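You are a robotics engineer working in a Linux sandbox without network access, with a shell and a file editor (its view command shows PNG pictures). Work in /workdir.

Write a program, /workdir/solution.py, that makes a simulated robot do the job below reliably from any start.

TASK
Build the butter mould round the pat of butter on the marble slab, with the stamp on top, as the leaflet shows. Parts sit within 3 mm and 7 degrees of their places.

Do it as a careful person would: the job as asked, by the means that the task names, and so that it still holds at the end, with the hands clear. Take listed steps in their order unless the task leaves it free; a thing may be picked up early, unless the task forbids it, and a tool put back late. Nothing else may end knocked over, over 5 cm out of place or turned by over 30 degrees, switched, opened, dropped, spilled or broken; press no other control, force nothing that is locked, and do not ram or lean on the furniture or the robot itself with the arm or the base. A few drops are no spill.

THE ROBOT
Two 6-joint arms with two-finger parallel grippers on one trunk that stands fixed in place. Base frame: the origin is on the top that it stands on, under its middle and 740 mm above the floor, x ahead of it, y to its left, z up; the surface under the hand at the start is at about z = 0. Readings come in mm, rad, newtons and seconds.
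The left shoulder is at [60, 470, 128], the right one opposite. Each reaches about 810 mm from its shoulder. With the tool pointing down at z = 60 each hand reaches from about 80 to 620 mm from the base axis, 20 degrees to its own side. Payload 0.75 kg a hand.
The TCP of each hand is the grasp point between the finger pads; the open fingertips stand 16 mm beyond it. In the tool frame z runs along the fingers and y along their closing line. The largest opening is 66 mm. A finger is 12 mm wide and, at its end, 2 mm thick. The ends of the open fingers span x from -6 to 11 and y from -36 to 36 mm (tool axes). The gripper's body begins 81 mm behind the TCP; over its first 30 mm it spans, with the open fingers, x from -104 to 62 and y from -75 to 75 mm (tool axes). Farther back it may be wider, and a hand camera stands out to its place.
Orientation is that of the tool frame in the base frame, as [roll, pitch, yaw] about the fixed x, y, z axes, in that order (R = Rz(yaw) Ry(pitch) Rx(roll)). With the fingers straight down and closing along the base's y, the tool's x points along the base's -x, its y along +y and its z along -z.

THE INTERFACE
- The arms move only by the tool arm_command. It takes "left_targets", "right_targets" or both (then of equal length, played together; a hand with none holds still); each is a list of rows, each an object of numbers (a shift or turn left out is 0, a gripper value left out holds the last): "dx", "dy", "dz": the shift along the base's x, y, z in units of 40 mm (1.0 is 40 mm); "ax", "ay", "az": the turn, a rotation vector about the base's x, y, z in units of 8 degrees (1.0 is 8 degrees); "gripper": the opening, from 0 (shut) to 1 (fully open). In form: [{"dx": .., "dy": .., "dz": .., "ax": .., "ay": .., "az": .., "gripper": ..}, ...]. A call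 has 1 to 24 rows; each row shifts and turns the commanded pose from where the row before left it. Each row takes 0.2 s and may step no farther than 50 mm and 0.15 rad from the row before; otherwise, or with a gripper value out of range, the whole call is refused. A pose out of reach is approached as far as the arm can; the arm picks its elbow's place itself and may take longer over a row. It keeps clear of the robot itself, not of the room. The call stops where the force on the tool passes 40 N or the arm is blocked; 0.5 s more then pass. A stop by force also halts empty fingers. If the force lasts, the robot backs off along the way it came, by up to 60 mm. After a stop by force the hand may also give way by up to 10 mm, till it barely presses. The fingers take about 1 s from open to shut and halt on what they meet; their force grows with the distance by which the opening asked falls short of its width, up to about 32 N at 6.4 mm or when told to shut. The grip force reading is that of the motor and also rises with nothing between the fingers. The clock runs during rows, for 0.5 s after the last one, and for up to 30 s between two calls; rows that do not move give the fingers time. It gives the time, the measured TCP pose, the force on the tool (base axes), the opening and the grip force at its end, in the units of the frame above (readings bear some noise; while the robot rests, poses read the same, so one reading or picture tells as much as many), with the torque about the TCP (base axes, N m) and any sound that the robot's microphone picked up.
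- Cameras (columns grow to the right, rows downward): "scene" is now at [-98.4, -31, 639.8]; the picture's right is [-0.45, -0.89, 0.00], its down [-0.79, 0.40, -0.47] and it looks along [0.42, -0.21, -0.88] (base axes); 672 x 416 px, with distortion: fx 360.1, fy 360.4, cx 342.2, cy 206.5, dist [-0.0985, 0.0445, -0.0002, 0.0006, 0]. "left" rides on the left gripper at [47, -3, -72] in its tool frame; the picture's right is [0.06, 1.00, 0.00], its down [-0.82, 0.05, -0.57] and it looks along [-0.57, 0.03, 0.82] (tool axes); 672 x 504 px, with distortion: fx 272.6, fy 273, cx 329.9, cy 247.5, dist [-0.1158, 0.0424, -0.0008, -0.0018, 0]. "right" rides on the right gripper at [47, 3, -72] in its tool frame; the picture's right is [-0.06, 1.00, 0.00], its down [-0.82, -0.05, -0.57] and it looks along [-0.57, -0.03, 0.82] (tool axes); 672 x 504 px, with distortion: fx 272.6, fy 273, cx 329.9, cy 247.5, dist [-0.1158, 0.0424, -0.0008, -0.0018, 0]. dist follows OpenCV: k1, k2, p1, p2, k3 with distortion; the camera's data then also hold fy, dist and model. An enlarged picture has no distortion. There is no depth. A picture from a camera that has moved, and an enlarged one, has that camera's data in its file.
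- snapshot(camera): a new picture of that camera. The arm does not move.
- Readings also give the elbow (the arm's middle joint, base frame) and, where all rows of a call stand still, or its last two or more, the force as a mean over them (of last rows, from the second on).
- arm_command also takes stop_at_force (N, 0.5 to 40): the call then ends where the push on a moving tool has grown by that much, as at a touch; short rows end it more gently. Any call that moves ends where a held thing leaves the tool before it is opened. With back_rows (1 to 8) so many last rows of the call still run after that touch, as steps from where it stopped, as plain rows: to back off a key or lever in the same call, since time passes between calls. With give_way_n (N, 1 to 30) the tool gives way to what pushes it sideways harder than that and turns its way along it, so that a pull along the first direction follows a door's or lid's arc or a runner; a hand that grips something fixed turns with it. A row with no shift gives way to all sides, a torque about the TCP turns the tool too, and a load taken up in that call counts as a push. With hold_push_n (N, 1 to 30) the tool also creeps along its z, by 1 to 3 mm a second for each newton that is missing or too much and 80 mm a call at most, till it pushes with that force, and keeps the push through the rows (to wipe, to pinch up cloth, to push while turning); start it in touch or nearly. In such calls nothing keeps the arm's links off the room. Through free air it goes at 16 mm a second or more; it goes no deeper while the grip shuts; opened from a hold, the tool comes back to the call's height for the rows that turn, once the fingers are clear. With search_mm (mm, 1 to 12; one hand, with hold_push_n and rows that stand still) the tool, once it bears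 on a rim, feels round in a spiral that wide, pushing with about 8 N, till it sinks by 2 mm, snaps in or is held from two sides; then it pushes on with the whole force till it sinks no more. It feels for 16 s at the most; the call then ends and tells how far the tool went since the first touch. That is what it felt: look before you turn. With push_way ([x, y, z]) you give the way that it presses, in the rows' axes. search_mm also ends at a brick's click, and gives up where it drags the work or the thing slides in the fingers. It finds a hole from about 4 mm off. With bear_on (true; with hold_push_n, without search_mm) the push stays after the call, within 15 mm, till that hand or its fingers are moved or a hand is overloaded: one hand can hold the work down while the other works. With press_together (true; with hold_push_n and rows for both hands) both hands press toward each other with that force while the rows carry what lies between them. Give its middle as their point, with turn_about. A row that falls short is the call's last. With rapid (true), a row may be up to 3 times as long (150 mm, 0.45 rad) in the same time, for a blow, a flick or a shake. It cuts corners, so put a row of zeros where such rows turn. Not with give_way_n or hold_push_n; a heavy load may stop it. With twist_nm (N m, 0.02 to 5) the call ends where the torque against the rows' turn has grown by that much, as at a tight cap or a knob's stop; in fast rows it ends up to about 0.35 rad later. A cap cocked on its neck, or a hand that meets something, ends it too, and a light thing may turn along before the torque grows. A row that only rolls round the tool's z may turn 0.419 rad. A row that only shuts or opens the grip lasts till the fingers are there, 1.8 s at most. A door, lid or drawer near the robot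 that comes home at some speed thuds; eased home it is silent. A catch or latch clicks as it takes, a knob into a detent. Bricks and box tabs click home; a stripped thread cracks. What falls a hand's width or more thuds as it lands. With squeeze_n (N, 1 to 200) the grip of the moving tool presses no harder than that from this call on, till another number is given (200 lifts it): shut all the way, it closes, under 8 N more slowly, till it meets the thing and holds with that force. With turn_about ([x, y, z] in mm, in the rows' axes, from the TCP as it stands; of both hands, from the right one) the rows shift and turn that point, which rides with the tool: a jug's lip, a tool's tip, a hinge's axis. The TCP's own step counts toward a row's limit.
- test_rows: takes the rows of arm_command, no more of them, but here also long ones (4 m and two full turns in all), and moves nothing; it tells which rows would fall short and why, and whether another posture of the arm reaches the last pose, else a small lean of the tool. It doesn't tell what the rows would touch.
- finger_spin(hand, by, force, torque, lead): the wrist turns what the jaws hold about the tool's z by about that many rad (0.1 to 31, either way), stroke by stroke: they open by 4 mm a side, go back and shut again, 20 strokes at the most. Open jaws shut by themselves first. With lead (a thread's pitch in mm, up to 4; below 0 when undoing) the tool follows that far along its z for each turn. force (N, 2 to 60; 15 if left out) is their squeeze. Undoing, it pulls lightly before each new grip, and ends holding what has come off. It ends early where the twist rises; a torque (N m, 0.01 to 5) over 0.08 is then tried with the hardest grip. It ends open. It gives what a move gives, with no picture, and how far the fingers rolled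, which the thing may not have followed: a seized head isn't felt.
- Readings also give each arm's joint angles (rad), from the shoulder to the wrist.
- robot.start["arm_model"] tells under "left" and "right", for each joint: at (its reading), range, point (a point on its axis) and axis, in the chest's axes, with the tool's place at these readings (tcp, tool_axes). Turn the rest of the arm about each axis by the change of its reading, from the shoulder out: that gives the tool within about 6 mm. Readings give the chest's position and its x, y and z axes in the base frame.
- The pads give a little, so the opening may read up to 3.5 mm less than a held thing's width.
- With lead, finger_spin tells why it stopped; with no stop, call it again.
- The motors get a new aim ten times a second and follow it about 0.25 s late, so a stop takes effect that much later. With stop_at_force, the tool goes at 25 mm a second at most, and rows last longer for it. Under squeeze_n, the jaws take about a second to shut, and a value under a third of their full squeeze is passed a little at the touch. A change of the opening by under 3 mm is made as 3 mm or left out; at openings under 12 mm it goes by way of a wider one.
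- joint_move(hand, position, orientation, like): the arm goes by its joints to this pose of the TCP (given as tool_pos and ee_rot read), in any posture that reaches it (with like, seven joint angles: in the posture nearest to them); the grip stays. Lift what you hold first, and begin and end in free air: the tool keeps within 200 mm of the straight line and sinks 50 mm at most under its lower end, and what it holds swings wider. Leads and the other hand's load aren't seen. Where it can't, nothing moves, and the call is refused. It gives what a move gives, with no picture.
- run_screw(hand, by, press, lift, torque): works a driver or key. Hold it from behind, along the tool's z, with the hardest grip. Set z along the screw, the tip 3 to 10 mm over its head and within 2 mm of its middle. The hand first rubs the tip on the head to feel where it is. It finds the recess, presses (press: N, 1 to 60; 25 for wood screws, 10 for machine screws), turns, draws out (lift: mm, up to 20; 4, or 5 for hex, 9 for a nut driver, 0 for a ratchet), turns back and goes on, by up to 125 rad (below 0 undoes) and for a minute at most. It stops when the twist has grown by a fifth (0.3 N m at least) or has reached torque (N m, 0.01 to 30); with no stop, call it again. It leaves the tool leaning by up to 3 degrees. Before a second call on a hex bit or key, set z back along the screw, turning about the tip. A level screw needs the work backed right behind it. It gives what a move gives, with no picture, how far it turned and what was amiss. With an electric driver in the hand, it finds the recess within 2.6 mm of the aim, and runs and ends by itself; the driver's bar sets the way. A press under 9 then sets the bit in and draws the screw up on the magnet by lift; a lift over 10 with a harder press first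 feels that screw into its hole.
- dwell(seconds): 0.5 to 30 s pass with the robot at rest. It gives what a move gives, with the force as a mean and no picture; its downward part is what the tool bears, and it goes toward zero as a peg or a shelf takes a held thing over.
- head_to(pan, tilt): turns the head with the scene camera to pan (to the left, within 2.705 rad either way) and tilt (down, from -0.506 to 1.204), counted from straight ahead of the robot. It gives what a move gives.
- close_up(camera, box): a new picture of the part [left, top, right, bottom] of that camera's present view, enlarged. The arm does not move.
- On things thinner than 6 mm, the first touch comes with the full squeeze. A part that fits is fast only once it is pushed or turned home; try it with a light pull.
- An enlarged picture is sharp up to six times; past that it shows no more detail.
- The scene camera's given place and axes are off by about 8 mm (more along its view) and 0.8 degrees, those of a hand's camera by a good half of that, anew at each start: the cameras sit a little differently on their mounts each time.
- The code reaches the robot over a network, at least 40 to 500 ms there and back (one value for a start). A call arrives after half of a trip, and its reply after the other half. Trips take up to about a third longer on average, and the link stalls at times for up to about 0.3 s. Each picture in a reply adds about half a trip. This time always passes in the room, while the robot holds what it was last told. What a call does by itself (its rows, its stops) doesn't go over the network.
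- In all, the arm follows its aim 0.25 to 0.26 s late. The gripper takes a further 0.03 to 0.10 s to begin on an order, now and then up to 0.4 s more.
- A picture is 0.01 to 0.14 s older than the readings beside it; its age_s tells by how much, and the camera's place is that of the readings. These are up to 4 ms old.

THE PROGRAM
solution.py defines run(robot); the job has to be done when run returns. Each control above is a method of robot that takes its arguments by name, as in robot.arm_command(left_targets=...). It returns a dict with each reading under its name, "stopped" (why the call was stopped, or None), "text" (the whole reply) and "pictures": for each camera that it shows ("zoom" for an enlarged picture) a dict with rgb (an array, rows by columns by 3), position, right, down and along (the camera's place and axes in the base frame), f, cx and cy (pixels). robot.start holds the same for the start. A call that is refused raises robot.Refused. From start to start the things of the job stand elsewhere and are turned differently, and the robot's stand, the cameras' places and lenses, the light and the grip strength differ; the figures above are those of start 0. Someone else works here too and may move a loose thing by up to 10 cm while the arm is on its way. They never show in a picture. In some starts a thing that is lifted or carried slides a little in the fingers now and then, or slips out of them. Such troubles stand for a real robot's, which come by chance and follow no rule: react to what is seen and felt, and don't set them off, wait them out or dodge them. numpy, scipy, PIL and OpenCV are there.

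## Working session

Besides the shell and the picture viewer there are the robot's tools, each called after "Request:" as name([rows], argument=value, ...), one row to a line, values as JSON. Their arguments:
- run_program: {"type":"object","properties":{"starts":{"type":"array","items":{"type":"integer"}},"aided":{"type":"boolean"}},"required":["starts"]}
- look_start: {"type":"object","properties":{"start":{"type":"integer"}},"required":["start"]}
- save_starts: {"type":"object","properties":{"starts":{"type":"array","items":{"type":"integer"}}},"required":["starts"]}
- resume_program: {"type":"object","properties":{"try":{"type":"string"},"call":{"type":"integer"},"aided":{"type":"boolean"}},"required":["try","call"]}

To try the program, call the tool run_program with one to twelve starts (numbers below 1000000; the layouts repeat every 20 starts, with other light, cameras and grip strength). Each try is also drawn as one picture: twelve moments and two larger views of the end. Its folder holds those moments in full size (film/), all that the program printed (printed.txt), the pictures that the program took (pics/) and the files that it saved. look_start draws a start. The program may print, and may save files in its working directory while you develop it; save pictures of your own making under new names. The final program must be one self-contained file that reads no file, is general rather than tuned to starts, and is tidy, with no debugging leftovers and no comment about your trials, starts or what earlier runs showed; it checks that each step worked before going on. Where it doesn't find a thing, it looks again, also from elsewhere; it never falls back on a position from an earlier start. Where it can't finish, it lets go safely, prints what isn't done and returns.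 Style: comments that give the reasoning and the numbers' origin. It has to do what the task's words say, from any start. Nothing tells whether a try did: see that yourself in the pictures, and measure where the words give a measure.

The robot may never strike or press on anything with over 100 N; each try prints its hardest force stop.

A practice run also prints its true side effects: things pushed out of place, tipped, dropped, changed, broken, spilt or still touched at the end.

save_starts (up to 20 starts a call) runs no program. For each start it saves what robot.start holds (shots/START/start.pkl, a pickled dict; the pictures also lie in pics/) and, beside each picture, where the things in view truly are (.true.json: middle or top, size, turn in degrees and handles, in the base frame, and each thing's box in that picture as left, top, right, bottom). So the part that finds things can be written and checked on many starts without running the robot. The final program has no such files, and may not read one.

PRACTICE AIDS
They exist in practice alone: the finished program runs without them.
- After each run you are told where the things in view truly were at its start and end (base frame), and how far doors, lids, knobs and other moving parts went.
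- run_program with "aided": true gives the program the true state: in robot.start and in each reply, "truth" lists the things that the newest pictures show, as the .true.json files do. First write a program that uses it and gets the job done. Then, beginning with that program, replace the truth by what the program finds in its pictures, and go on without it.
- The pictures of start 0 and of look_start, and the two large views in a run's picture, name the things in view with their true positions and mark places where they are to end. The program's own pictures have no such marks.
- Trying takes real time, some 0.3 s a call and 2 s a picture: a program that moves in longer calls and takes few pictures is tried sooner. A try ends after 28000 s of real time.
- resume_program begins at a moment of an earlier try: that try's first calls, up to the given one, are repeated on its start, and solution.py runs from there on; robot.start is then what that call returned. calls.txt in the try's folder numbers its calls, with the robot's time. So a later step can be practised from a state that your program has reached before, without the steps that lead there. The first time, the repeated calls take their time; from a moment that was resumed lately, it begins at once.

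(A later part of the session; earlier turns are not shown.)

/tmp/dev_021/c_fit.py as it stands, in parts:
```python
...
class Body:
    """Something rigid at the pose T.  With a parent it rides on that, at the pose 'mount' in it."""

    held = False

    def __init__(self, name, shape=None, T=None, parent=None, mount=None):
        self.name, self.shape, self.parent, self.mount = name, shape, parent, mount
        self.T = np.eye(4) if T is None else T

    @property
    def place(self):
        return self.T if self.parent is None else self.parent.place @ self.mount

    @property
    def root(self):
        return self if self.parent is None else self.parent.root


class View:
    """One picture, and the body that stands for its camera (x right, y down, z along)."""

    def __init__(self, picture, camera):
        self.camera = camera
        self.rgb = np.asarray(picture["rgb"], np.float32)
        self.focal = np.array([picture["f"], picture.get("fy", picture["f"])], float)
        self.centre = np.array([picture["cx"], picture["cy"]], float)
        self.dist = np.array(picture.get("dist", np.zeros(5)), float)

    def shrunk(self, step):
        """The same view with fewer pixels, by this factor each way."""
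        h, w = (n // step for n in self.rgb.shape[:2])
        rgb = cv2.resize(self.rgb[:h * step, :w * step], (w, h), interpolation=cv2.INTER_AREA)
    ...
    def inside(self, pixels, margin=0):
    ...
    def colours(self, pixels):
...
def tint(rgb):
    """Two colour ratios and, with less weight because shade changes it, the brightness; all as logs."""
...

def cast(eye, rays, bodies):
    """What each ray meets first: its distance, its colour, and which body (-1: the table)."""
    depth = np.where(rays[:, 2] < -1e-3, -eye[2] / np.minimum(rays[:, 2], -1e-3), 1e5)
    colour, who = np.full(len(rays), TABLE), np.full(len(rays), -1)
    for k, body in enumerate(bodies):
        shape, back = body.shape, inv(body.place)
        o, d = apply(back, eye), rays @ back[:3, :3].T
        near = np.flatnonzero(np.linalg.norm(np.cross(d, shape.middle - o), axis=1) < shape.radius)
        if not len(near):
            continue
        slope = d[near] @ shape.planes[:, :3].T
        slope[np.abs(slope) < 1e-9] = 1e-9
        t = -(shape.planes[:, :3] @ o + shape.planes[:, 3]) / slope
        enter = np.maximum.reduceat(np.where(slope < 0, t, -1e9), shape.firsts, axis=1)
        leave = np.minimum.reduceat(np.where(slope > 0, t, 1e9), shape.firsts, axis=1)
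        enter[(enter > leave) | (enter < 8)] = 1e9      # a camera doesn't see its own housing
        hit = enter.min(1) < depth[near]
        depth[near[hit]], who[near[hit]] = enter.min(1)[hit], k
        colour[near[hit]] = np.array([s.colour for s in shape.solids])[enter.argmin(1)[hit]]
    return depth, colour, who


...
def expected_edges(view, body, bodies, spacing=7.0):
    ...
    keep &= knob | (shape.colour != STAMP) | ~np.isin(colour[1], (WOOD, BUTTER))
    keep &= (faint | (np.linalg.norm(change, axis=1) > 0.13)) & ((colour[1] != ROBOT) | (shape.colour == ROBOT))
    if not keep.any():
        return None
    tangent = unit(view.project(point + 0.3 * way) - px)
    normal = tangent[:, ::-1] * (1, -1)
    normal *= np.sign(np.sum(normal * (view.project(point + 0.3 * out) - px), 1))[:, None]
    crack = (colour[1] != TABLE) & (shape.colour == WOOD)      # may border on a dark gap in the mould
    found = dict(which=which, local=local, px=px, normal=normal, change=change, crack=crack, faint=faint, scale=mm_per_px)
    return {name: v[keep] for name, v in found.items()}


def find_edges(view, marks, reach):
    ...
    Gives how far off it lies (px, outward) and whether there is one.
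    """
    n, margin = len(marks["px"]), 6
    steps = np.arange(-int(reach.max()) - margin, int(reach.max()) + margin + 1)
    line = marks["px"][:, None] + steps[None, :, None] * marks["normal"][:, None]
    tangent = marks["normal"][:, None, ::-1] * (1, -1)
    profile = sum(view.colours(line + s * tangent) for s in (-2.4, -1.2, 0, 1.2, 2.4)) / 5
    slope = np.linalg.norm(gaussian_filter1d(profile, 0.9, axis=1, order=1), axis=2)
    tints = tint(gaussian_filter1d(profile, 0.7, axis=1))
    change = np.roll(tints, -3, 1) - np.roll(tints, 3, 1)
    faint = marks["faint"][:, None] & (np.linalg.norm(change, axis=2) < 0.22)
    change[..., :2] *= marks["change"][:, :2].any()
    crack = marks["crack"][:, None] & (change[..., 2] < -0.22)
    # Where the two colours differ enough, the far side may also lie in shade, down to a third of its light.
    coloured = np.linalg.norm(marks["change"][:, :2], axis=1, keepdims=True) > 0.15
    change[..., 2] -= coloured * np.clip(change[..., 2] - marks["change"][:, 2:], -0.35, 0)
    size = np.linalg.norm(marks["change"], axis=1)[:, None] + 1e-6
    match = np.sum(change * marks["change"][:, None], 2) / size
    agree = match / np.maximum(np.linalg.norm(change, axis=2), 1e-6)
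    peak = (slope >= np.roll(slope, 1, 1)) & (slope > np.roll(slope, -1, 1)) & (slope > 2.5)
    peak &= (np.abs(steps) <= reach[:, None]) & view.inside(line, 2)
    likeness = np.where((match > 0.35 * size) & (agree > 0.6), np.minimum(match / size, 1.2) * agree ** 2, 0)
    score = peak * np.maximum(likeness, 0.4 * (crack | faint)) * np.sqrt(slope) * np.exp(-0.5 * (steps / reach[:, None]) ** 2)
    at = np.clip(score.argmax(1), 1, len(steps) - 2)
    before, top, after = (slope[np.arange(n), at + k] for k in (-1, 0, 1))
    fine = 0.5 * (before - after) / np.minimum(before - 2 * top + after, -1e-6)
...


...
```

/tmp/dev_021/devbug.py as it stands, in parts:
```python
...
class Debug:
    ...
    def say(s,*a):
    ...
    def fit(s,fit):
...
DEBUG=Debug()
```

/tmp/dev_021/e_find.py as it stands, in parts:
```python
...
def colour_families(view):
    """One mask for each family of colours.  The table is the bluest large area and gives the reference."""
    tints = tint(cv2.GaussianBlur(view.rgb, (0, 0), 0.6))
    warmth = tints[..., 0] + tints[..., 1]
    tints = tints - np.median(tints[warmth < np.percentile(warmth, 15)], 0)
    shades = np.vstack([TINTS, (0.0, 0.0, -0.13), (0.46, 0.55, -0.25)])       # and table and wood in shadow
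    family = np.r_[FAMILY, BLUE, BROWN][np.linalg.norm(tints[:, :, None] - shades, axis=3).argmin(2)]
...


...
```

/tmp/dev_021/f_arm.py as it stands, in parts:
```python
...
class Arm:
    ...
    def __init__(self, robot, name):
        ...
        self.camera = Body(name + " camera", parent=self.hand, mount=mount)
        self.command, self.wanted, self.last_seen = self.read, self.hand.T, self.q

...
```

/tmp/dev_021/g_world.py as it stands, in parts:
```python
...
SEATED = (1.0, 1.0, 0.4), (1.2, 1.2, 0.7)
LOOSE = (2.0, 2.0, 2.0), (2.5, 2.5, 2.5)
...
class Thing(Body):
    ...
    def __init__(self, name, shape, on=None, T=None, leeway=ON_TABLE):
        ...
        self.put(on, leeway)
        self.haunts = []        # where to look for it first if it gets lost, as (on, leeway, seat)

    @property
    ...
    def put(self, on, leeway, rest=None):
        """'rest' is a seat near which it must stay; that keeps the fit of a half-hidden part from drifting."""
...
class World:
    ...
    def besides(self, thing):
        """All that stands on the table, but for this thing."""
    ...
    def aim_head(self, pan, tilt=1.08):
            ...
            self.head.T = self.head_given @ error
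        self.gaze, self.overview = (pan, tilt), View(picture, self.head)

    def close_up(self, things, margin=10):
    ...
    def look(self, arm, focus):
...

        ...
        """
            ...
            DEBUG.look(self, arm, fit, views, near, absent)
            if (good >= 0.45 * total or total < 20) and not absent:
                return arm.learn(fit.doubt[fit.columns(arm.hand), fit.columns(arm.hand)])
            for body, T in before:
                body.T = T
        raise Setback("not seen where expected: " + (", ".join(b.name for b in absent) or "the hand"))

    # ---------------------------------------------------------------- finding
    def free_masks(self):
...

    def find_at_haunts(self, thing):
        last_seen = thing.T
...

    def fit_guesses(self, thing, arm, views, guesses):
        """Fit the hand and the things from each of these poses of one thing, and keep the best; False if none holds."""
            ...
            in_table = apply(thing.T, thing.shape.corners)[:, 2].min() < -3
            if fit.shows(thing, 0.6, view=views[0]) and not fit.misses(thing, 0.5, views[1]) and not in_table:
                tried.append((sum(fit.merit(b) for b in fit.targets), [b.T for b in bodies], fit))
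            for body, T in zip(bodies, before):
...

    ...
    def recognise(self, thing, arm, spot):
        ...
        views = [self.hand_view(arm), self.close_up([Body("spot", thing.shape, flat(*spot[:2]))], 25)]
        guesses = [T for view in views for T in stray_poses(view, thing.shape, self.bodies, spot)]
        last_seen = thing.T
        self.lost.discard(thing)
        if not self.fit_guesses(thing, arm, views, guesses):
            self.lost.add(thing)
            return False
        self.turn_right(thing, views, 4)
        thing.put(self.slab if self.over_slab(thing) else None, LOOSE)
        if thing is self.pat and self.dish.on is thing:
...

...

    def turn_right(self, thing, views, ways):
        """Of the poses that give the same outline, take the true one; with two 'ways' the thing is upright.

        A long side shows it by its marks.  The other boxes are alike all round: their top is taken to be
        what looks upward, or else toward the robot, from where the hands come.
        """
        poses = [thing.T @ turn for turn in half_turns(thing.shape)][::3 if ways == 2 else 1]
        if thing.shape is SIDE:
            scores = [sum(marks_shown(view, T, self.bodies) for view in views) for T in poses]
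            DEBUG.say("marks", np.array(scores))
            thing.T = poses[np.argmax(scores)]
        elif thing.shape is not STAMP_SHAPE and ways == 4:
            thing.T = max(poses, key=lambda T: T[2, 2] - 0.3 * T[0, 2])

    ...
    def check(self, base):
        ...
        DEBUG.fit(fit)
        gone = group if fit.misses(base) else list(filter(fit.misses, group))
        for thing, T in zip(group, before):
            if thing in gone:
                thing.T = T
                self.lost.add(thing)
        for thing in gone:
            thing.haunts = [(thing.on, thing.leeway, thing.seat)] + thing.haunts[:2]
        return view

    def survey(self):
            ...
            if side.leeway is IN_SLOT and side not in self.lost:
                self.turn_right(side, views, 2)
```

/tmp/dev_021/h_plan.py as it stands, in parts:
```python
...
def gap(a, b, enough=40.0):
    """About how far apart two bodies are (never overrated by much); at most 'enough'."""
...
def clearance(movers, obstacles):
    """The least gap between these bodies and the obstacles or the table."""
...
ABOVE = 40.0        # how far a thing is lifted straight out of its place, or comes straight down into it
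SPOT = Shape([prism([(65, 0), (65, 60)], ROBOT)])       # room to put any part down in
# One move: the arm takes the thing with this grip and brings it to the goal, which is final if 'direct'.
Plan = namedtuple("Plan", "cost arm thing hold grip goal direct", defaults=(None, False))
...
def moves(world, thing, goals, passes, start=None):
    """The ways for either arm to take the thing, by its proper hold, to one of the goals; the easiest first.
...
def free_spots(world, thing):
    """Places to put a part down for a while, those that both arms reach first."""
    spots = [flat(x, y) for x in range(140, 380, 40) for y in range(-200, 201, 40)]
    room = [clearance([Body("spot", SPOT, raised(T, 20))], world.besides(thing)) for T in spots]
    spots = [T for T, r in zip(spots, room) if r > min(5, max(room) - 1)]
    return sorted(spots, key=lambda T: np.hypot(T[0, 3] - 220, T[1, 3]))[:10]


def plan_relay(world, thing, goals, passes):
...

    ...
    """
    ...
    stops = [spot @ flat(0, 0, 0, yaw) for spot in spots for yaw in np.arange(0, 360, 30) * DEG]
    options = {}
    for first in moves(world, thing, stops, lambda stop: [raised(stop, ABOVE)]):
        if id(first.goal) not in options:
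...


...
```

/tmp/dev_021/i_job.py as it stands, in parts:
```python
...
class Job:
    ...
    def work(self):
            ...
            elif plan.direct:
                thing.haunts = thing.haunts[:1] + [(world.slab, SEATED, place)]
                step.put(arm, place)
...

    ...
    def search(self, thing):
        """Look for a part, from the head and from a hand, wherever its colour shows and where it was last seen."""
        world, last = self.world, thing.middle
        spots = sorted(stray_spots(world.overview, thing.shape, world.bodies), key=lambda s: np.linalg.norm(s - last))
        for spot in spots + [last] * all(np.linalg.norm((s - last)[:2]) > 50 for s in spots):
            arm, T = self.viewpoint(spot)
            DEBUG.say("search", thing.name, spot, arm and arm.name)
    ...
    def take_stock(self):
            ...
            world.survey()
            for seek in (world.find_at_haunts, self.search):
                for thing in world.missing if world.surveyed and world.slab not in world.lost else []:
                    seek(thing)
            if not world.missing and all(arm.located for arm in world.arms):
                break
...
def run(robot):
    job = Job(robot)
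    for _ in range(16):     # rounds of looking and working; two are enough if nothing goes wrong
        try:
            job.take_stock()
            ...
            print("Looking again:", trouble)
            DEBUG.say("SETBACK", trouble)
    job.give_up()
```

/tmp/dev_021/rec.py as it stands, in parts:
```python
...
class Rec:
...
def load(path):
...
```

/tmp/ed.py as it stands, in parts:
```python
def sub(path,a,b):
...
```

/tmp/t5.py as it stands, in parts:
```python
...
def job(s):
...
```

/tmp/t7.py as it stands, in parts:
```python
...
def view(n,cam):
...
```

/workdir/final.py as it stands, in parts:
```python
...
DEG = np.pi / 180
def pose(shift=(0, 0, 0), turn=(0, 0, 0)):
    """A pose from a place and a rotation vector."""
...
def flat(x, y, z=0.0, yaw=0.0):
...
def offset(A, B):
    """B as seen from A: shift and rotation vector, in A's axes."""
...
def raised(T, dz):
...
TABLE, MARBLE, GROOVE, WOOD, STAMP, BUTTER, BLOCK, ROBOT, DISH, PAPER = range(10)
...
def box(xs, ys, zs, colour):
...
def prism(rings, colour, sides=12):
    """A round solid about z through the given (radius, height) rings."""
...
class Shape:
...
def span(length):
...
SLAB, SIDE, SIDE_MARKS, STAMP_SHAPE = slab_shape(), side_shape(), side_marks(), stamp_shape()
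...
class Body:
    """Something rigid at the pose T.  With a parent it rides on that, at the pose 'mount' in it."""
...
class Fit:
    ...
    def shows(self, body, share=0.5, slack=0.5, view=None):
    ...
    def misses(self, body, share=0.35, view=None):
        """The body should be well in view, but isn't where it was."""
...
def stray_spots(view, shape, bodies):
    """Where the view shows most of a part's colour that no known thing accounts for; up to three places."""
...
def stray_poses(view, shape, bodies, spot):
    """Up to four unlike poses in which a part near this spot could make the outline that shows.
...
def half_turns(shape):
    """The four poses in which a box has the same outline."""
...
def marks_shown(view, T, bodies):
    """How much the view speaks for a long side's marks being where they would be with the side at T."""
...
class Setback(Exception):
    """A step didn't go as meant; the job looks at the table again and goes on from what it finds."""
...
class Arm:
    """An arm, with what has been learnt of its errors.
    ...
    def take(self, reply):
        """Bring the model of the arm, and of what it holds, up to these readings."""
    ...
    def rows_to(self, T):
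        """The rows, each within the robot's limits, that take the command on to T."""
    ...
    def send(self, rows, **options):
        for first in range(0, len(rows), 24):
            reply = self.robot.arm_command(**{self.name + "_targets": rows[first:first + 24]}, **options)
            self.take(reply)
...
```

```bash
cd /workdir && cat > /tmp/e3.py <<'EOF'
import sys; sys.path.insert(0,'/tmp')
from ed import sub
# --- absolute warmth
sub('c_fit.py','''    """One picture, and the body that stands for its camera (x right, y down, z along)."""

    def __init__(self, picture, camera):
        self.camera = camera
''','''    """One picture, and the body that stands for its camera (x right, y down, z along)."""

    def __init__(self, picture, camera):
        self.camera, self.table = camera, camera.table
''')
sub('c_fit.py','''    held = False

''','''    held = False
    table = None        # of a camera: the table's tint in its pictures

''')
sub('c_fit.py','''def cast(eye, rays, bodies):''','''def table_tint(picture):
    """The tint of the table, which is the bluest large area."""
    tints = tint(cv2.GaussianBlur(np.float32(picture["rgb"]), (0, 0), 0.6))
    warmth = tints[..., 0] + tints[..., 1]
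    return np.median(tints[warmth < np.percentile(warmth, 15)], 0)


def cast(eye, rays, bodies):''')
sub('c_fit.py','''    found = dict(which=which, local=local, px=px, normal=normal, change=change, crack=crack, faint=faint, scale=mm_per_px)
''','''    found = dict(which=which, local=local, px=px, normal=normal, change=change, crack=crack, faint=faint,
                 warm=np.isin(colour[0], (WOOD, STAMP, BUTTER)), scale=mm_per_px)
''')
sub('c_fit.py','''    tints = tint(gaussian_filter1d(profile, 0.7, axis=1))
''','''    tints = tint(gaussian_filter1d(profile, 0.7, axis=1)) - view.table
''')
sub('c_fit.py','''    peak &= (np.abs(steps) <= reach[:, None]) & view.inside(line, 2)
''','''    peak &= (np.abs(steps) <= reach[:, None]) & view.inside(line, 2)
    # The two colour ratios add up to more than 0.6 on wood and butter, and to less than 0.46 on marble.
    peak &= ~marks["warm"][:, None] | (np.roll(tints, 3, 1)[..., :2].sum(2) > 0.52)
''')
sub('e_find.py','''    """One mask for each family of colours.  The table is the bluest large area and gives the reference."""
    tints = tint(cv2.GaussianBlur(view.rgb, (0, 0), 0.6))
    warmth = tints[..., 0] + tints[..., 1]
    tints = tints - np.median(tints[warmth < np.percentile(warmth, 15)], 0)
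''','''    """One mask for each family of colours."""
    tints = tint(cv2.GaussianBlur(view.rgb, (0, 0), 0.6)) - view.table
''')
sub('f_arm.py','''        self.command, self.wanted, self.last_seen = self.read''','''        self.camera.table = table_tint(robot.start["pictures"][name])
        self.command, self.wanted, self.last_seen = self.read''')
sub('g_world.py','''        self.gaze, self.overview = (pan, tilt), View(picture, self.head)
''','''        self.head.table = table_tint(picture)
        self.gaze, self.overview = (pan, tilt), View(picture, self.head)
''')
EOF
python3 /tmp/e3.py; cat > /tmp/t9.py <<'EOF'
import sys,glob,pickle; sys.path.insert(0,'/workdir/dev')
from i_job import *
from rec import load
rows=[]
starts=[pickle.load(open(f,'rb')) for f in sorted(glob.glob('shots/*/start.pkl'))]
for s in starts:
    for cam in('left','right','scene'):
        p=s['pictures'][cam]; t=table_tint(p); w=tint(cv2.GaussianBlur(np.float32(p['rgb']),(0,0),.6))-t
        rows.append((cam,np.mean(np.abs(w[...,0]+w[...,1])<0.08),t[0]+t[1],t[2]))
for cam in('left','right','scene'):
    a=np.array([r[1:] for r in rows if r[0]==cam]); print(cam,len(a),a.min(0),a.max(0))
EOF
python3 /tmp/t9.py
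```

```text
left 20 [ 0.31 -0.41  1.42] [ 0.45 -0.24  1.54]
right 20 [ 0.27 -0.43  1.45] [ 0.41 -0.23  1.54]
scene 20 [ 0.32 -0.4   1.44] [ 0.51 -0.23  1.52]
```

```bash
cd /workdir && cat > /tmp/e4.py <<'EOF'
import sys,re; sys.path.insert(0,'/tmp')
from ed import sub
sub('g_world.py','''        self.haunts = []        # where to look for it first if it gets lost, as (on, leeway, seat)
''','''        self.haunts = []        # poses that it may well have if it gets lost
        self.doubts = 0         # how often in a row a hand's camera has missed it
''')
sub('g_world.py','''            if (good >= 0.45 * total or total < 20) and not absent:
                return arm.learn''','''            if (good >= 0.45 * total or total < 20) and not absent:
                for body in focus:
                    body.doubts = 0
                return arm.learn''')
sub('g_world.py','''                body.T = T
        raise Setback("not seen where''','''                body.T = T
        for body in absent:
            body.doubts += 1
        raise Setback("not seen where''')
s=open('/workdir/dev/g_world.py').read()
a=s.index('    def find_at_haunts'); b=s.index('    def fit_guesses')
open('/workdir/dev/g_world.py','w').write(s[:a]+s[b:])
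sub('g_world.py','''            if fit.shows(thing, 0.6, view=views[0]) and not fit.misses(thing, 0.5, views[1]) and not in_table:
''','''            twin = any(b.shape is thing.shape and np.linalg.norm(b.middle - thing.middle) < 7 for b in self.besides(thing))
            if fit.shows(thing, 0.6, view=views[0]) and not (fit.misses(thing, 0.5, views[1]) or in_table or twin):
''')
sub('g_world.py','''        guesses = [T for view in views for T in stray_poses(view, thing.shape, self.bodies, spot)]
        last_seen = thing.T
        self.lost.discard(thing)
''','''        guesses = [T for view in views for T in stray_poses(view, thing.shape, self.bodies, spot)]
        guesses += [T for T in thing.haunts if np.linalg.norm((T[:3, 3] - spot)[:2]) < 70]
        last_seen = thing.T
        thing.put(None, LOOSE)
        self.lost.discard(thing)
''')
sub('g_world.py','''        self.turn_right(thing, views, 4)
        thing.put(''','''        self.turn_right(thing, views, 4, last_seen)
        thing.put(''')
sub('g_world.py','''    def turn_right(self, thing, views, ways):
        """Of the poses that give the same outline, take the true one; with two 'ways' the thing is upright.

        A long side shows it by its marks.  The other boxes are alike all round: their top is taken to be
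        what looks upward, or else toward the robot, from where the hands come.
        """
        poses = [thing.T @ turn for turn in half_turns(thing.shape)][::3 if ways == 2 else 1]
        if thing.shape is SIDE:
            scores = [sum(marks_shown(view, T, self.bodies) for view in views) for T in poses]
            DEBUG.say("marks", np.array(scores))
            thing.T = poses[np.argmax(scores)]
        elif thing.shape is not STAMP_SHAPE and ways == 4:
''','''    def turn_right(self, thing, views, last_seen=None):
        """Of the poses that give the same outline, take the true one; a thing that was never lost is upright.

        A long side shows it by its marks; in doubt it hasn't turned over.  The other boxes are alike all round:
        their top is taken to be what looks upward, or else toward the robot, from where the hands come.
        """
        poses = [thing.T @ turn for turn in half_turns(thing.shape)][::3 if last_seen is None else 1]
        if thing.shape is SIDE:
            scores = [sum(marks_shown(view, T, self.bodies) for view in views) for T in poses]
            DEBUG.say("marks", np.array(scores))
            if last_seen is not None:
                scores += np.array([np.linalg.norm(offset(T, last_seen)[3:]) < 0.6 for T in poses])
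            thing.T = poses[np.argmax(scores)]
        elif thing.shape is not STAMP_SHAPE:
''')
sub('g_world.py','''self.turn_right(thing, views, 4, last_seen)''','''self.turn_right(thing, views, last_seen)''')
sub('g_world.py','''self.turn_right(side, views, 2)''','''self.turn_right(side, views)''')
sub('g_world.py','''        gone = group if fit.misses(base) else list(filter(fit.misses, group))
        for thing, T in zip(group, before):
            if thing in gone:
                thing.T = T
                self.lost.add(thing)
        for thing in gone:
            thing.haunts = [(thing.on, thing.leeway, thing.seat)] + thing.haunts[:2]
        return view
''','''        gone = [b for b in group if fit.misses(b) or b.doubts > 1]
        for thing, T in zip(group, before):
            if thing in gone or base in gone:
                thing.T, thing.haunts, thing.doubts = T, [T] + thing.haunts[:2], 0
                self.lost.add(thing)
        return view
''')
sub('i_job.py','''            thing.haunts = [(thing.on, thing.leeway, thing.seat)]
''','''            thing.haunts = [thing.T]
''')
sub('i_job.py','''thing.haunts = thing.haunts[:1] + [(world.slab, SEATED, place)]''','''thing.haunts = thing.haunts[:1] + [plan.goal]''')
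sub('i_job.py','''        """Look for a part, from the head and from a hand, wherever its colour shows and where it was last seen."""
        world, last = self.world, thing.middle
        spots = sorted(stray_spots(world.overview, thing.shape, world.bodies), key=lambda s: np.linalg.norm(s - last))
        for spot in spots + [last] * all(np.linalg.norm((s - last)[:2]) > 50 for s in spots):
''','''        """Look for a part, from the head and from a hand, wherever its colour shows, and where it has lately been."""
        world, last = self.world, thing.middle
        spots = sorted(stray_spots(world.overview, thing.shape, world.bodies), key=lambda s: np.linalg.norm(s - last))
        for spot in [last] + [T[:3, 3] for T in thing.haunts]:
            spots += [spot] * all(np.linalg.norm((s - spot)[:2]) > 50 for s in spots)
        for spot in spots:
''')
sub('i_job.py','''            for seek in (world.find_at_haunts, self.search):
                for thing in world.missing if world.surveyed and world.slab not in world.lost else []:
                    seek(thing)
''','''            for thing in world.missing if world.surveyed and world.slab not in world.lost else []:
                self.search(thing)
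''')
sub('i_job.py','''    job = Job(robot)
    for _ in range(16):     # rounds of looking and working; two are enough if nothing goes wrong
''','''    job, troubles = Job(robot), []
    for _ in range(20):     # rounds of looking and working; two are enough if nothing goes wrong
''')
sub('i_job.py','''            DEBUG.say("SETBACK", trouble)
''','''            DEBUG.say("SETBACK", trouble)
            troubles.append((str(trouble), job.picks))
            if troubles.count(troubles[-1]) > 4:        # the same again and again, with nothing done between
                break
''')
sub('h_plan.py','''    """Places to put a part down for a while, those that both arms reach first."""
    spots = [flat(x, y) for x in range(140, 380, 40) for y in range(-200, 201, 40)]
    room = [clearance([Body("spot", SPOT, raised(T, 20))], world.besides(thing)) for T in spots]
    spots = [T for T, r in zip(spots, room) if r > min(5, max(room) - 1)]
    return sorted(spots, key=lambda T: np.hypot(T[0, 3] - 220, T[1, 3]))[:10]
''','''    """Places to put a part down for a while: with room round them, and if possible where both arms reach well."""
    spots = [flat(x, y) for x in range(100, 401, 30) for y in range(-270, 271, 30)]

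    def drawback(T):
        room = min(gap(Body("spot", SPOT, T), b, 15) for b in world.besides(thing))
        return np.hypot(T[0, 3] - 220, T[1, 3]) - 5 * room

    return sorted(spots, key=drawback)[:12]
''')
sub('h_plan.py','''    options = {}
    for first in moves(''','''    stops = [T for T in stops if all(gap(Body("part", thing.shape, T), b, 15) > 12 for b in world.besides(thing)
                                     if b is not world.slab or T[2, 3] < 20)]
    options = {}
    for first in moves(''')
EOF
python3 /tmp/e4.py; cat > dev/sabotage.py <<'EOF'
"""Development only: let go of the load in mid-move, as a slip would."""
import numpy as np, i_job
from i_job import *
def hook(robot,kinds=None,count=1):
    rng=np.random.default_rng(int(np.asarray(robot.start['pictures']['scene']['rgb']).astype(int).sum()))
    picks=list(rng.choice(kinds or [1,2,3,4,5,6],count,replace=False))
    st=dict(pick=0,move=0,at=None,todo=[int(p) for p in picks])
    DEBUG.say('SABOTAGE planned for picks',st['todo'])
    old_send,old_take=Arm.send,Job.take_hold
    def take_hold(job,plan):
        old_take(job,plan); st['pick']+=1; st['move']=0
        st['at']=int(rng.choice([1,2,2,2,3])) if st['pick'] in st['todo'] else None
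    def send(arm,rows,**o):
        if arm.load is not None and st['at'] and any('dx' in r for r in rows):
            st['move']+=1
            if st['move']==st['at']:
                st['at']=None; r=min(24,max(1,int(len(rows)*rng.uniform(.25,.9))))
                DEBUG.say('SABOTAGE',arm.load.name,'move',st['move'],'row',r,'of',len(rows))
                T=arm.command
                for row in rows[r:][::-1]:
                    v=np.array([row.get(k,0) for k in('dx','dy','dz','ax','ay','az')])*np.repeat((40,8*DEG),3)
                    P=pose(turn=-v[3:])@T; P[:3,3]=T[:3,3]-v[:3]; T=P
                arm.command=T; key=arm.name+'_targets'
                arm.take(arm.robot.arm_command(**{key:rows[:r]}))
                arm.robot.arm_command(**{key:[{'gripper':min(1,(arm.hold.width+4)/66)},{},{}]})
                arm.take(arm.robot.arm_command(**{key:[{'gripper':0}]+arm.rows_to(arm.read)}))
                arm.wanted=arm.hand.T; arm.lag[:,0],arm.lag_doubt[:,0,0]=0,0.02**2
                raise Setback('SABOTAGE: dropped')
        old_send(arm,rows,**o)
    Arm.send,Job.take_hold=send,take_hold
EOF
cat > dev/stub.py <<'EOF'
import sys; sys.path.insert(0,'/workdir/dev')
import i_job, states, sabotage
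from i_job import DEBUG
from rec import Rec
import time
SABOTAGE=None
def run(robot):
    t0=time.time()
    robot=DEBUG.robot=Rec(robot)
    states.hook('states.pkl')
    if SABOTAGE: sabotage.hook(robot,*SABOTAGE)
    i_job.run(robot)
    print(time.time()-t0)
EOF
cat > /tmp/t10.py <<'EOF'
import sys; sys.path.insert(0,'/tmp')
from t5 import *
for s in range(20):
    j=job(s); w=j.world; t0=time.time()
    sp=free_spots(w,w.sides[0]); print(s,[(int(T[0,3]),int(T[1,3]),int(min(gap(Body("spot", SPOT, T), b, 15) for b in w.besides(w.sides[0])))) for T in sp[::3]],round(time.time()-t0,1))
EOF
python3 /tmp/t10.py; python3 /tmp/t5.py 8 15 17
```

```text
0 [(130, 30, 14), (100, 120, 15), (100, 60, 4), (220, 0, -24)] 0.1
1 [(370, 0, 7), (100, -60, 1), (100, -90, 1), (220, -30, -24)] 0.1
2 [(130, 30, 11), (310, 120, 10), (250, -180, 15), (310, 90, 1)] 0.1
3 [(370, 60, 15), (250, -180, 10), (100, -90, 0), (220, -30, -24)] 0.1
4 [(340, 30, 10), (220, 0, -24), (280, 60, -12), (190, 0, -24)] 0.1
5 [(310, 30, 10), (310, 90, 15), (280, 30, -10), (280, -30, -12)] 0.1
6 [(220, 0, -24), (220, 30, -24), (190, -30, -24), (250, 30, -24)] 0.1
7 [(220, 0, 2), (250, 60, 10), (220, 30, -2), (280, 120, 14)] 0.1
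8 [(220, -30, 15), (220, -60, 15), (250, -60, 13), (190, -60, 10)] 0.1
9 [(160, 0, 15), (160, -30, 13), (130, 0, 15), (130, -60, 15)] 0.1
10 [(280, 90, 12), (130, -60, 4), (190, -60, -7), (280, 180, 15)] 0.1
11 [(100, 90, 12), (220, 0, -24), (100, 60, 0), (130, 150, 6)] 0.1
12 [(100, -90, 13), (100, -60, 4), (100, -150, 15), (130, -180, 13)] 0.1
13 [(100, 90, 13), (100, 150, 15), (100, 180, 15), (220, -30, -24)] 0.1
14 [(130, 90, 15), (130, 120, 15), (100, 120, 15), (100, 60, 4)] 0.1
15 [(130, -30, 14), (130, -60, 15), (100, 90, 15), (130, 150, 15)] 0.1
16 [(190, 0, 7), (130, 0, 6), (250, -90, 1), (220, 0, -20)] 0.1
17 [(100, -90, 15), (130, 60, 1), (100, 60, 4), (130, -30, -7)] 0.1
18 [(340, -90, 15), (340, -120, 15), (400, -30, 15), (400, -60, 15)] 0.1
19 [(340, 0, 15), (310, -30, 7), (370, 0, 10), (310, 30, -3)] 0.1
8 but:l30/ 2.7 sid:r 0/ 0.5 sid:r12/ 0.9 end:l24/ 2.5 end:l 0/ 0.5 VIA w8 0 [160.  30.] end:r 6/ 0.3 sta:r 6/ 0.5 0 1.5
15 but:l12/ 1.0 sid:r 0/ 0.3 sid:r 0/ 0.4 end:l 6/ 0.7 end:l 0/ 0.6 VIA w8 0 [130.  60.] end:r 0/ 0.4 sta:rnan/ 0.2 0 2.0
17 but:l12/ 0.8 sid:r 0/ 0.3 sid:r 0/ 0.4 end:l 0/ 0.5 end:l 0/ 0.6 VIA w8 0 [130.  60.] end:r 0/ 0.4 sta:r 0/ 0.3 0 1.7/tmp/t5.py:26: RuntimeWarning: invalid value encountered in arccos
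  out.append(f'{p.thing.name.split()[-1][:3]}:{p.arm.name[0]}{np.arccos(-z)/DEG:2.0f}/{p.cost:4.1f}'+('' if p.direct else f' VIA w{p.hold.width:.0f} {np.arccos(-z2)/DEG:.0f} {p.goal[:2,3].round()}'+('' if p.goal[2,2]>.9 else 'END')))
```

```bash
cd /workdir && cat > /tmp/e5.py <<'EOF'
import sys,re; sys.path.insert(0,'/tmp')
from ed import sub
sub('h_plan.py','''        room = min(gap(Body("spot", SPOT, T), b, 15) for b in world.besides(thing))
        return np.hypot(T[0, 3] - 220, T[1, 3]) - 5 * room
''','''        room = min(gap(Body("spot", SPOT, T), b, 80) for b in world.besides(thing))        # any part fits in 80 mm
        return np.hypot(T[0, 3] - 240, T[1, 3]) - 5 * room
''')
sub('h_plan.py','''SPOT = Shape([prism([(65, 0), (65, 60)], ROBOT)])       # room to put any part down in
''','''SPOT = Shape([box(span(1), span(1), (0, 60), ROBOT)])       # an upright line, to measure the room round a spot
''')
EOF
python3 /tmp/e5.py; sed -i 's/b, 15)/b, 80)/' /tmp/t10.py; python3 /tmp/t10.py; python3 /tmp/t5.py 8 15 17 2>/dev/null; cat /tmp/t6.py; python3 /tmp/t6.py 1 | tail -30
```

```text
0 [(100, 120, 78), (130, 30, 55), (280, 30, 40), (130, 90, 55)] 0.1
1 [(370, 0, 71), (130, 240, 80), (280, 30, 34), (100, -30, 52)] 0.1
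2 [(310, 150, 71), (310, 120, 65), (310, 210, 80), (220, -240, 80)] 0.1
3 [(370, 60, 73), (340, 60, 54), (250, -180, 62), (100, -90, 58)] 0.1
4 [(340, 30, 57), (100, 90, 58), (250, 30, 24), (220, 60, 30)] 0.1
5 [(310, 90, 75), (310, 60, 69), (310, -30, 54), (280, 90, 53)] 0.1
6 [(400, 210, 80), (310, 60, 41), (100, -270, 80), (100, 270, 78)] 0.1
7 [(160, -30, 76), (220, 0, 49), (190, -30, 53), (190, -60, 51)] 0.1
8 [(250, -60, 76), (220, -30, 66), (130, -30, 80), (130, 60, 80)] 0.1
9 [(160, 60, 80), (130, -30, 80), (130, -60, 80), (130, -90, 80)] 0.1
10 [(280, 120, 70), (280, 90, 60), (220, 210, 80), (190, 210, 80)] 0.1
11 [(100, 150, 77), (100, 210, 80), (400, -30, 56), (400, 60, 56)] 0.1
12 [(160, -180, 80), (100, -120, 71), (190, -150, 63), (220, -150, 58)] 0.1
13 [(100, 150, 75), (100, 90, 63), (100, 240, 80), (100, 60, 54)] 0.1
14 [(130, 120, 77), (100, 150, 80), (100, 180, 80), (100, 210, 80)] 0.1
15 [(130, 0, 77), (130, 120, 79), (130, 150, 80), (100, 150, 80)] 0.1
16 [(190, 0, 67), (130, 0, 69), (250, -150, 71), (250, -180, 71)] 0.1
17 [(400, 0, 64), (400, 30, 62), (130, -90, 57), (250, -270, 80)] 0.1
18 [(370, -90, 80), (370, -120, 80), (340, -60, 65), (400, -120, 80)] 0.1
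19 [(340, 0, 77), (340, -30, 66), (370, 0, 66), (370, -90, 64)] 0.1
8 but:l30/ 2.7 sid:r 0/ 0.5 sid:r12/ 0.9 end:l24/ 2.5 end:l 0/ 0.6 VIA w8 0 [130.  30.] end:r 0/ 0.4 sta:r 6/ 0.5 0 1.7
15 but:l12/ 1.0 sid:r 0/ 0.3 sid:r 0/ 0.4 end:l 6/ 0.7 end:l 0/ 0.4 VIA w8 0 [130.  30.] end:r 0/ 0.2 sta:rnan/ 0.2 0 2.1
17 but:l12/ 0.8 sid:r 0/ 0.3 sid:r 0/ 0.4 end:l 0/ 0.5 end:l 6/ 0.7 VIA w8 6 [130. -60.] end:rnan/ 0.2 sta:r 0/ 0.3 0 1.9
import sys; sys.path.insert(0,'/tmp')
from t5 import *
import collections
rng=np.random.default_rng(int(sys.argv[1]))
def lay(j,b,turn):
    w=j.world
    for k in range(500):
        T=flat(rng.uniform(60,420),rng.uniform(-280,280),0,rng.uniform(0,6.28))@turn
        T=raised(T,-apply(T,b.shape.corners)[:,2].min())
        if min(gap(Body('x',b.shape,T),o) for o in w.besides(b))>6 and not np.all(np.abs(apply(inv(w.slab.T),apply(T,b.shape.middle))[:2])<(90,65)): break
    b.put(None,LOOSE); b.T=T
R=lambda *v: pose(turn=np.array(v)*DEG)
res=collections.Counter()
for s in range(20):
  for kind in ('side','end','pat','stamp'):
    j=job(s); w=j.world
    if w.missing: continue
    if kind!='pat': w.pat.T=w.slab.T@flat(0,0,24)
    if kind in('end','stamp'):
        for b,t in zip(w.sides,(HERE,FLIP)): b.T=w.slab.T@t@flat(0,-30.5,14)
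    if kind=='stamp':
        for b,x in zip(w.ends,(-45,45)): b.T=w.slab.T@flat(x,0,24)
    b={'side':w.sides[0],'end':w.ends[0],'pat':w.pat,'stamp':w.stamp}[kind]
    lay(j,b,{'side':R(90*rng.choice([-1,1]),0,0),'end':R(0,90,0),'pat':R(90,0,0),'stamp':[R(105,0,0),R(0,122,0)][rng.integers(2)]}[kind])
    t0=time.time(); p=j.detour(b); t1=time.time()-t0; out=''
    if p and not p.direct and p.hold is not HOLDS[b.shape]:
        out=f'{p.arm.name} w{p.hold.width:.0f} c{p.cost:.1f} tilt {np.arccos(-(b.T@p.grip)[2,2])/DEG:.0f}'
        q=meeting(w,p,free_spots(w,b)[::3]); out+=f' meet c{q.cost:.1f} at {q.goal[:3,3].round()} tilts {np.arccos(-(q.goal@p.grip)[2,2])/DEG:.0f} {np.arccos(-(q.goal@q.grip)[2,2])/DEG:.0f}'
    res[kind,bool(p)]+=1
    print(s,kind,b.middle.round(),'NONE' if p is None else out or 'relay',round(t1,1),flush=True)
print(res)
12 stamp [ 129. -209.   25.] right w48 c0.1 tilt 2 meet c3.3 at [ 211. -169.  127.] tilts 39 39 1.7
13 side [192. 306.   6.] left w62 c2.4 tilt nan meet c4.0 at [101. 114. 110.] tilts 45 45 0.9
13 end [  95. -279.    4.] right w56 c1.5 tilt 10 meet c4.6 at [333. -55. 109.] tilts 50 50 0.8
13 pat [343. -68.  22.] right w36 c0.6 tilt 20 meet c7.6 at [105. 229. 117.] tilts 54 54 0.6
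13 stamp [ 101. -257.   19.] right w12 c1.4 tilt 18 meet c4.4 at [102. 158. 112.] tilts 39 39 1.1
14 side [117.  68.   6.] left w62 c2.3 tilt 0 meet c4.5 at [ 73. 152. 115.] tilts 45 45 0.8
14 end [ 357. -156.    4.] right w56 c1.3 tilt 0 meet c4.0 at [114. 131. 107.] tilts 45 45 0.6
14 pat [ 94. 178.  22.] left w36 c0.3 tilt 20 meet c6.8 at [108. 163. 120.] tilts 52 52 0.4
14 stamp [243. 248.  25.] left w48 c0.1 tilt 2 meet c3.2 at [109. 109. 127.] tilts 39 39 2.0
15 side [ 430. -107.    6.] right w62 c2.4 tilt 0 meet c4.3 at [157. 118. 115.] tilts 45 45 1.1
15 end [  53. -245.    4.] right w56 c1.7 tilt 10 meet c4.7 at [103. 140. 114.] tilts 49 49 0.7
15 pat [166. 275.  22.] left w36 c0.3 tilt 20 meet c6.8 at [108. 163. 120.] tilts 52 52 0.4
15 stamp [ 75. 262.  19.] left w12 c1.3 tilt 18 meet c4.0 at [ 121. -100.  112.] tilts 39 39 1.1
16 side [ 397. -304.    6.] right w62 c2.3 tilt 0 meet c4.0 at [ 274. -157.  112.] tilts 45 45 1.1
16 end [ 81. 159.   4.] left w56 c1.4 tilt 0 meet c4.0 at [119.  20. 107.] tilts 45 45 0.7
16 pat [296. 215.  22.] left w36 c0.5 tilt 20 meet c6.7 at [ 258. -167.  120.] tilts 52 52 0.7
16 stamp [ 219. -239.   25.] right w48 c0.1 tilt 2 meet c3.2 at [169. -19. 127.] tilts 39 39 1.6
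17 side [ 249. -255.    6.] right w62 c2.4 tilt 0 meet c4.0 at [423. -15. 115.] tilts 45 45 1.0
17 end [ 402. -101.    4.] right w56 c1.4 tilt 10 meet c4.6 at [419.   9. 114.] tilts 49 49 0.7
17 pat [138. -78.  22.] right w36 c0.3 tilt 20 meet c8.2 at [391.  22. 117.] tilts 54 54 0.7
17 stamp [274. 105.  25.] left w48 c0.1 tilt 2 meet c2.7 at [400.  -2. 127.] tilts 36 36 2.0
18 side [384. 165.   6.] left w62 c2.3 tilt 0 meet c4.0 at [388. -72. 112.] tilts 45 45 0.7
18 end [407. -93.   4.] right w56 c1.4 tilt 10 meet c3.9 at [340. -81. 105.] tilts 40 40 0.5
18 pat [385. -63.  22.] right w36 c1.1 tilt 30 meet c7.4 at [325. -67. 123.] tilts 58 58 0.4
18 stamp [383. -67.  19.] right w12 c1.4 tilt 18 meet c4.0 at [338.   8. 112.] tilts 39 39 1.1
19 side [242. 247.   6.] left w62 c2.4 tilt 0 meet c3.8 at [324. -11. 111.] tilts 45 45 1.0
19 end [231. 269.   4.] left w56 c1.4 tilt 10 meet c4.5 at [363.  25. 109.] tilts 50 50 0.6
19 pat [ 387. -103.   22.] right w36 c0.9 tilt 20 meet c6.6 at [383.  -8. 120.] tilts 52 52 0.6
19 stamp [287. 248.  25.] left w48 c0.1 tilt 2 meet c3.1 at [361.  26. 127.] tilts 39 39 1.4
Counter({('side', True): 20, ('end', True): 20, ('pat', True): 20, ('stamp', True): 20})/tmp/t6.py:27: RuntimeWarning: invalid value encountered in arccos
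  out=f'{p.arm.name} w{p.hold.width:.0f} c{p.cost:.1f} tilt {np.arccos(-(b.T@p.grip)[2,2])/DEG:.0f}'
```

```bash
cd /workdir && sed 's/^SABOTAGE=None/SABOTAGE=([1,2,3,4,5,6],1)/' dev/stub.py > solution.py && rm -rf /tmp/dev_023 && cp -r dev /tmp/dev_023
```

```text
(no output)
```

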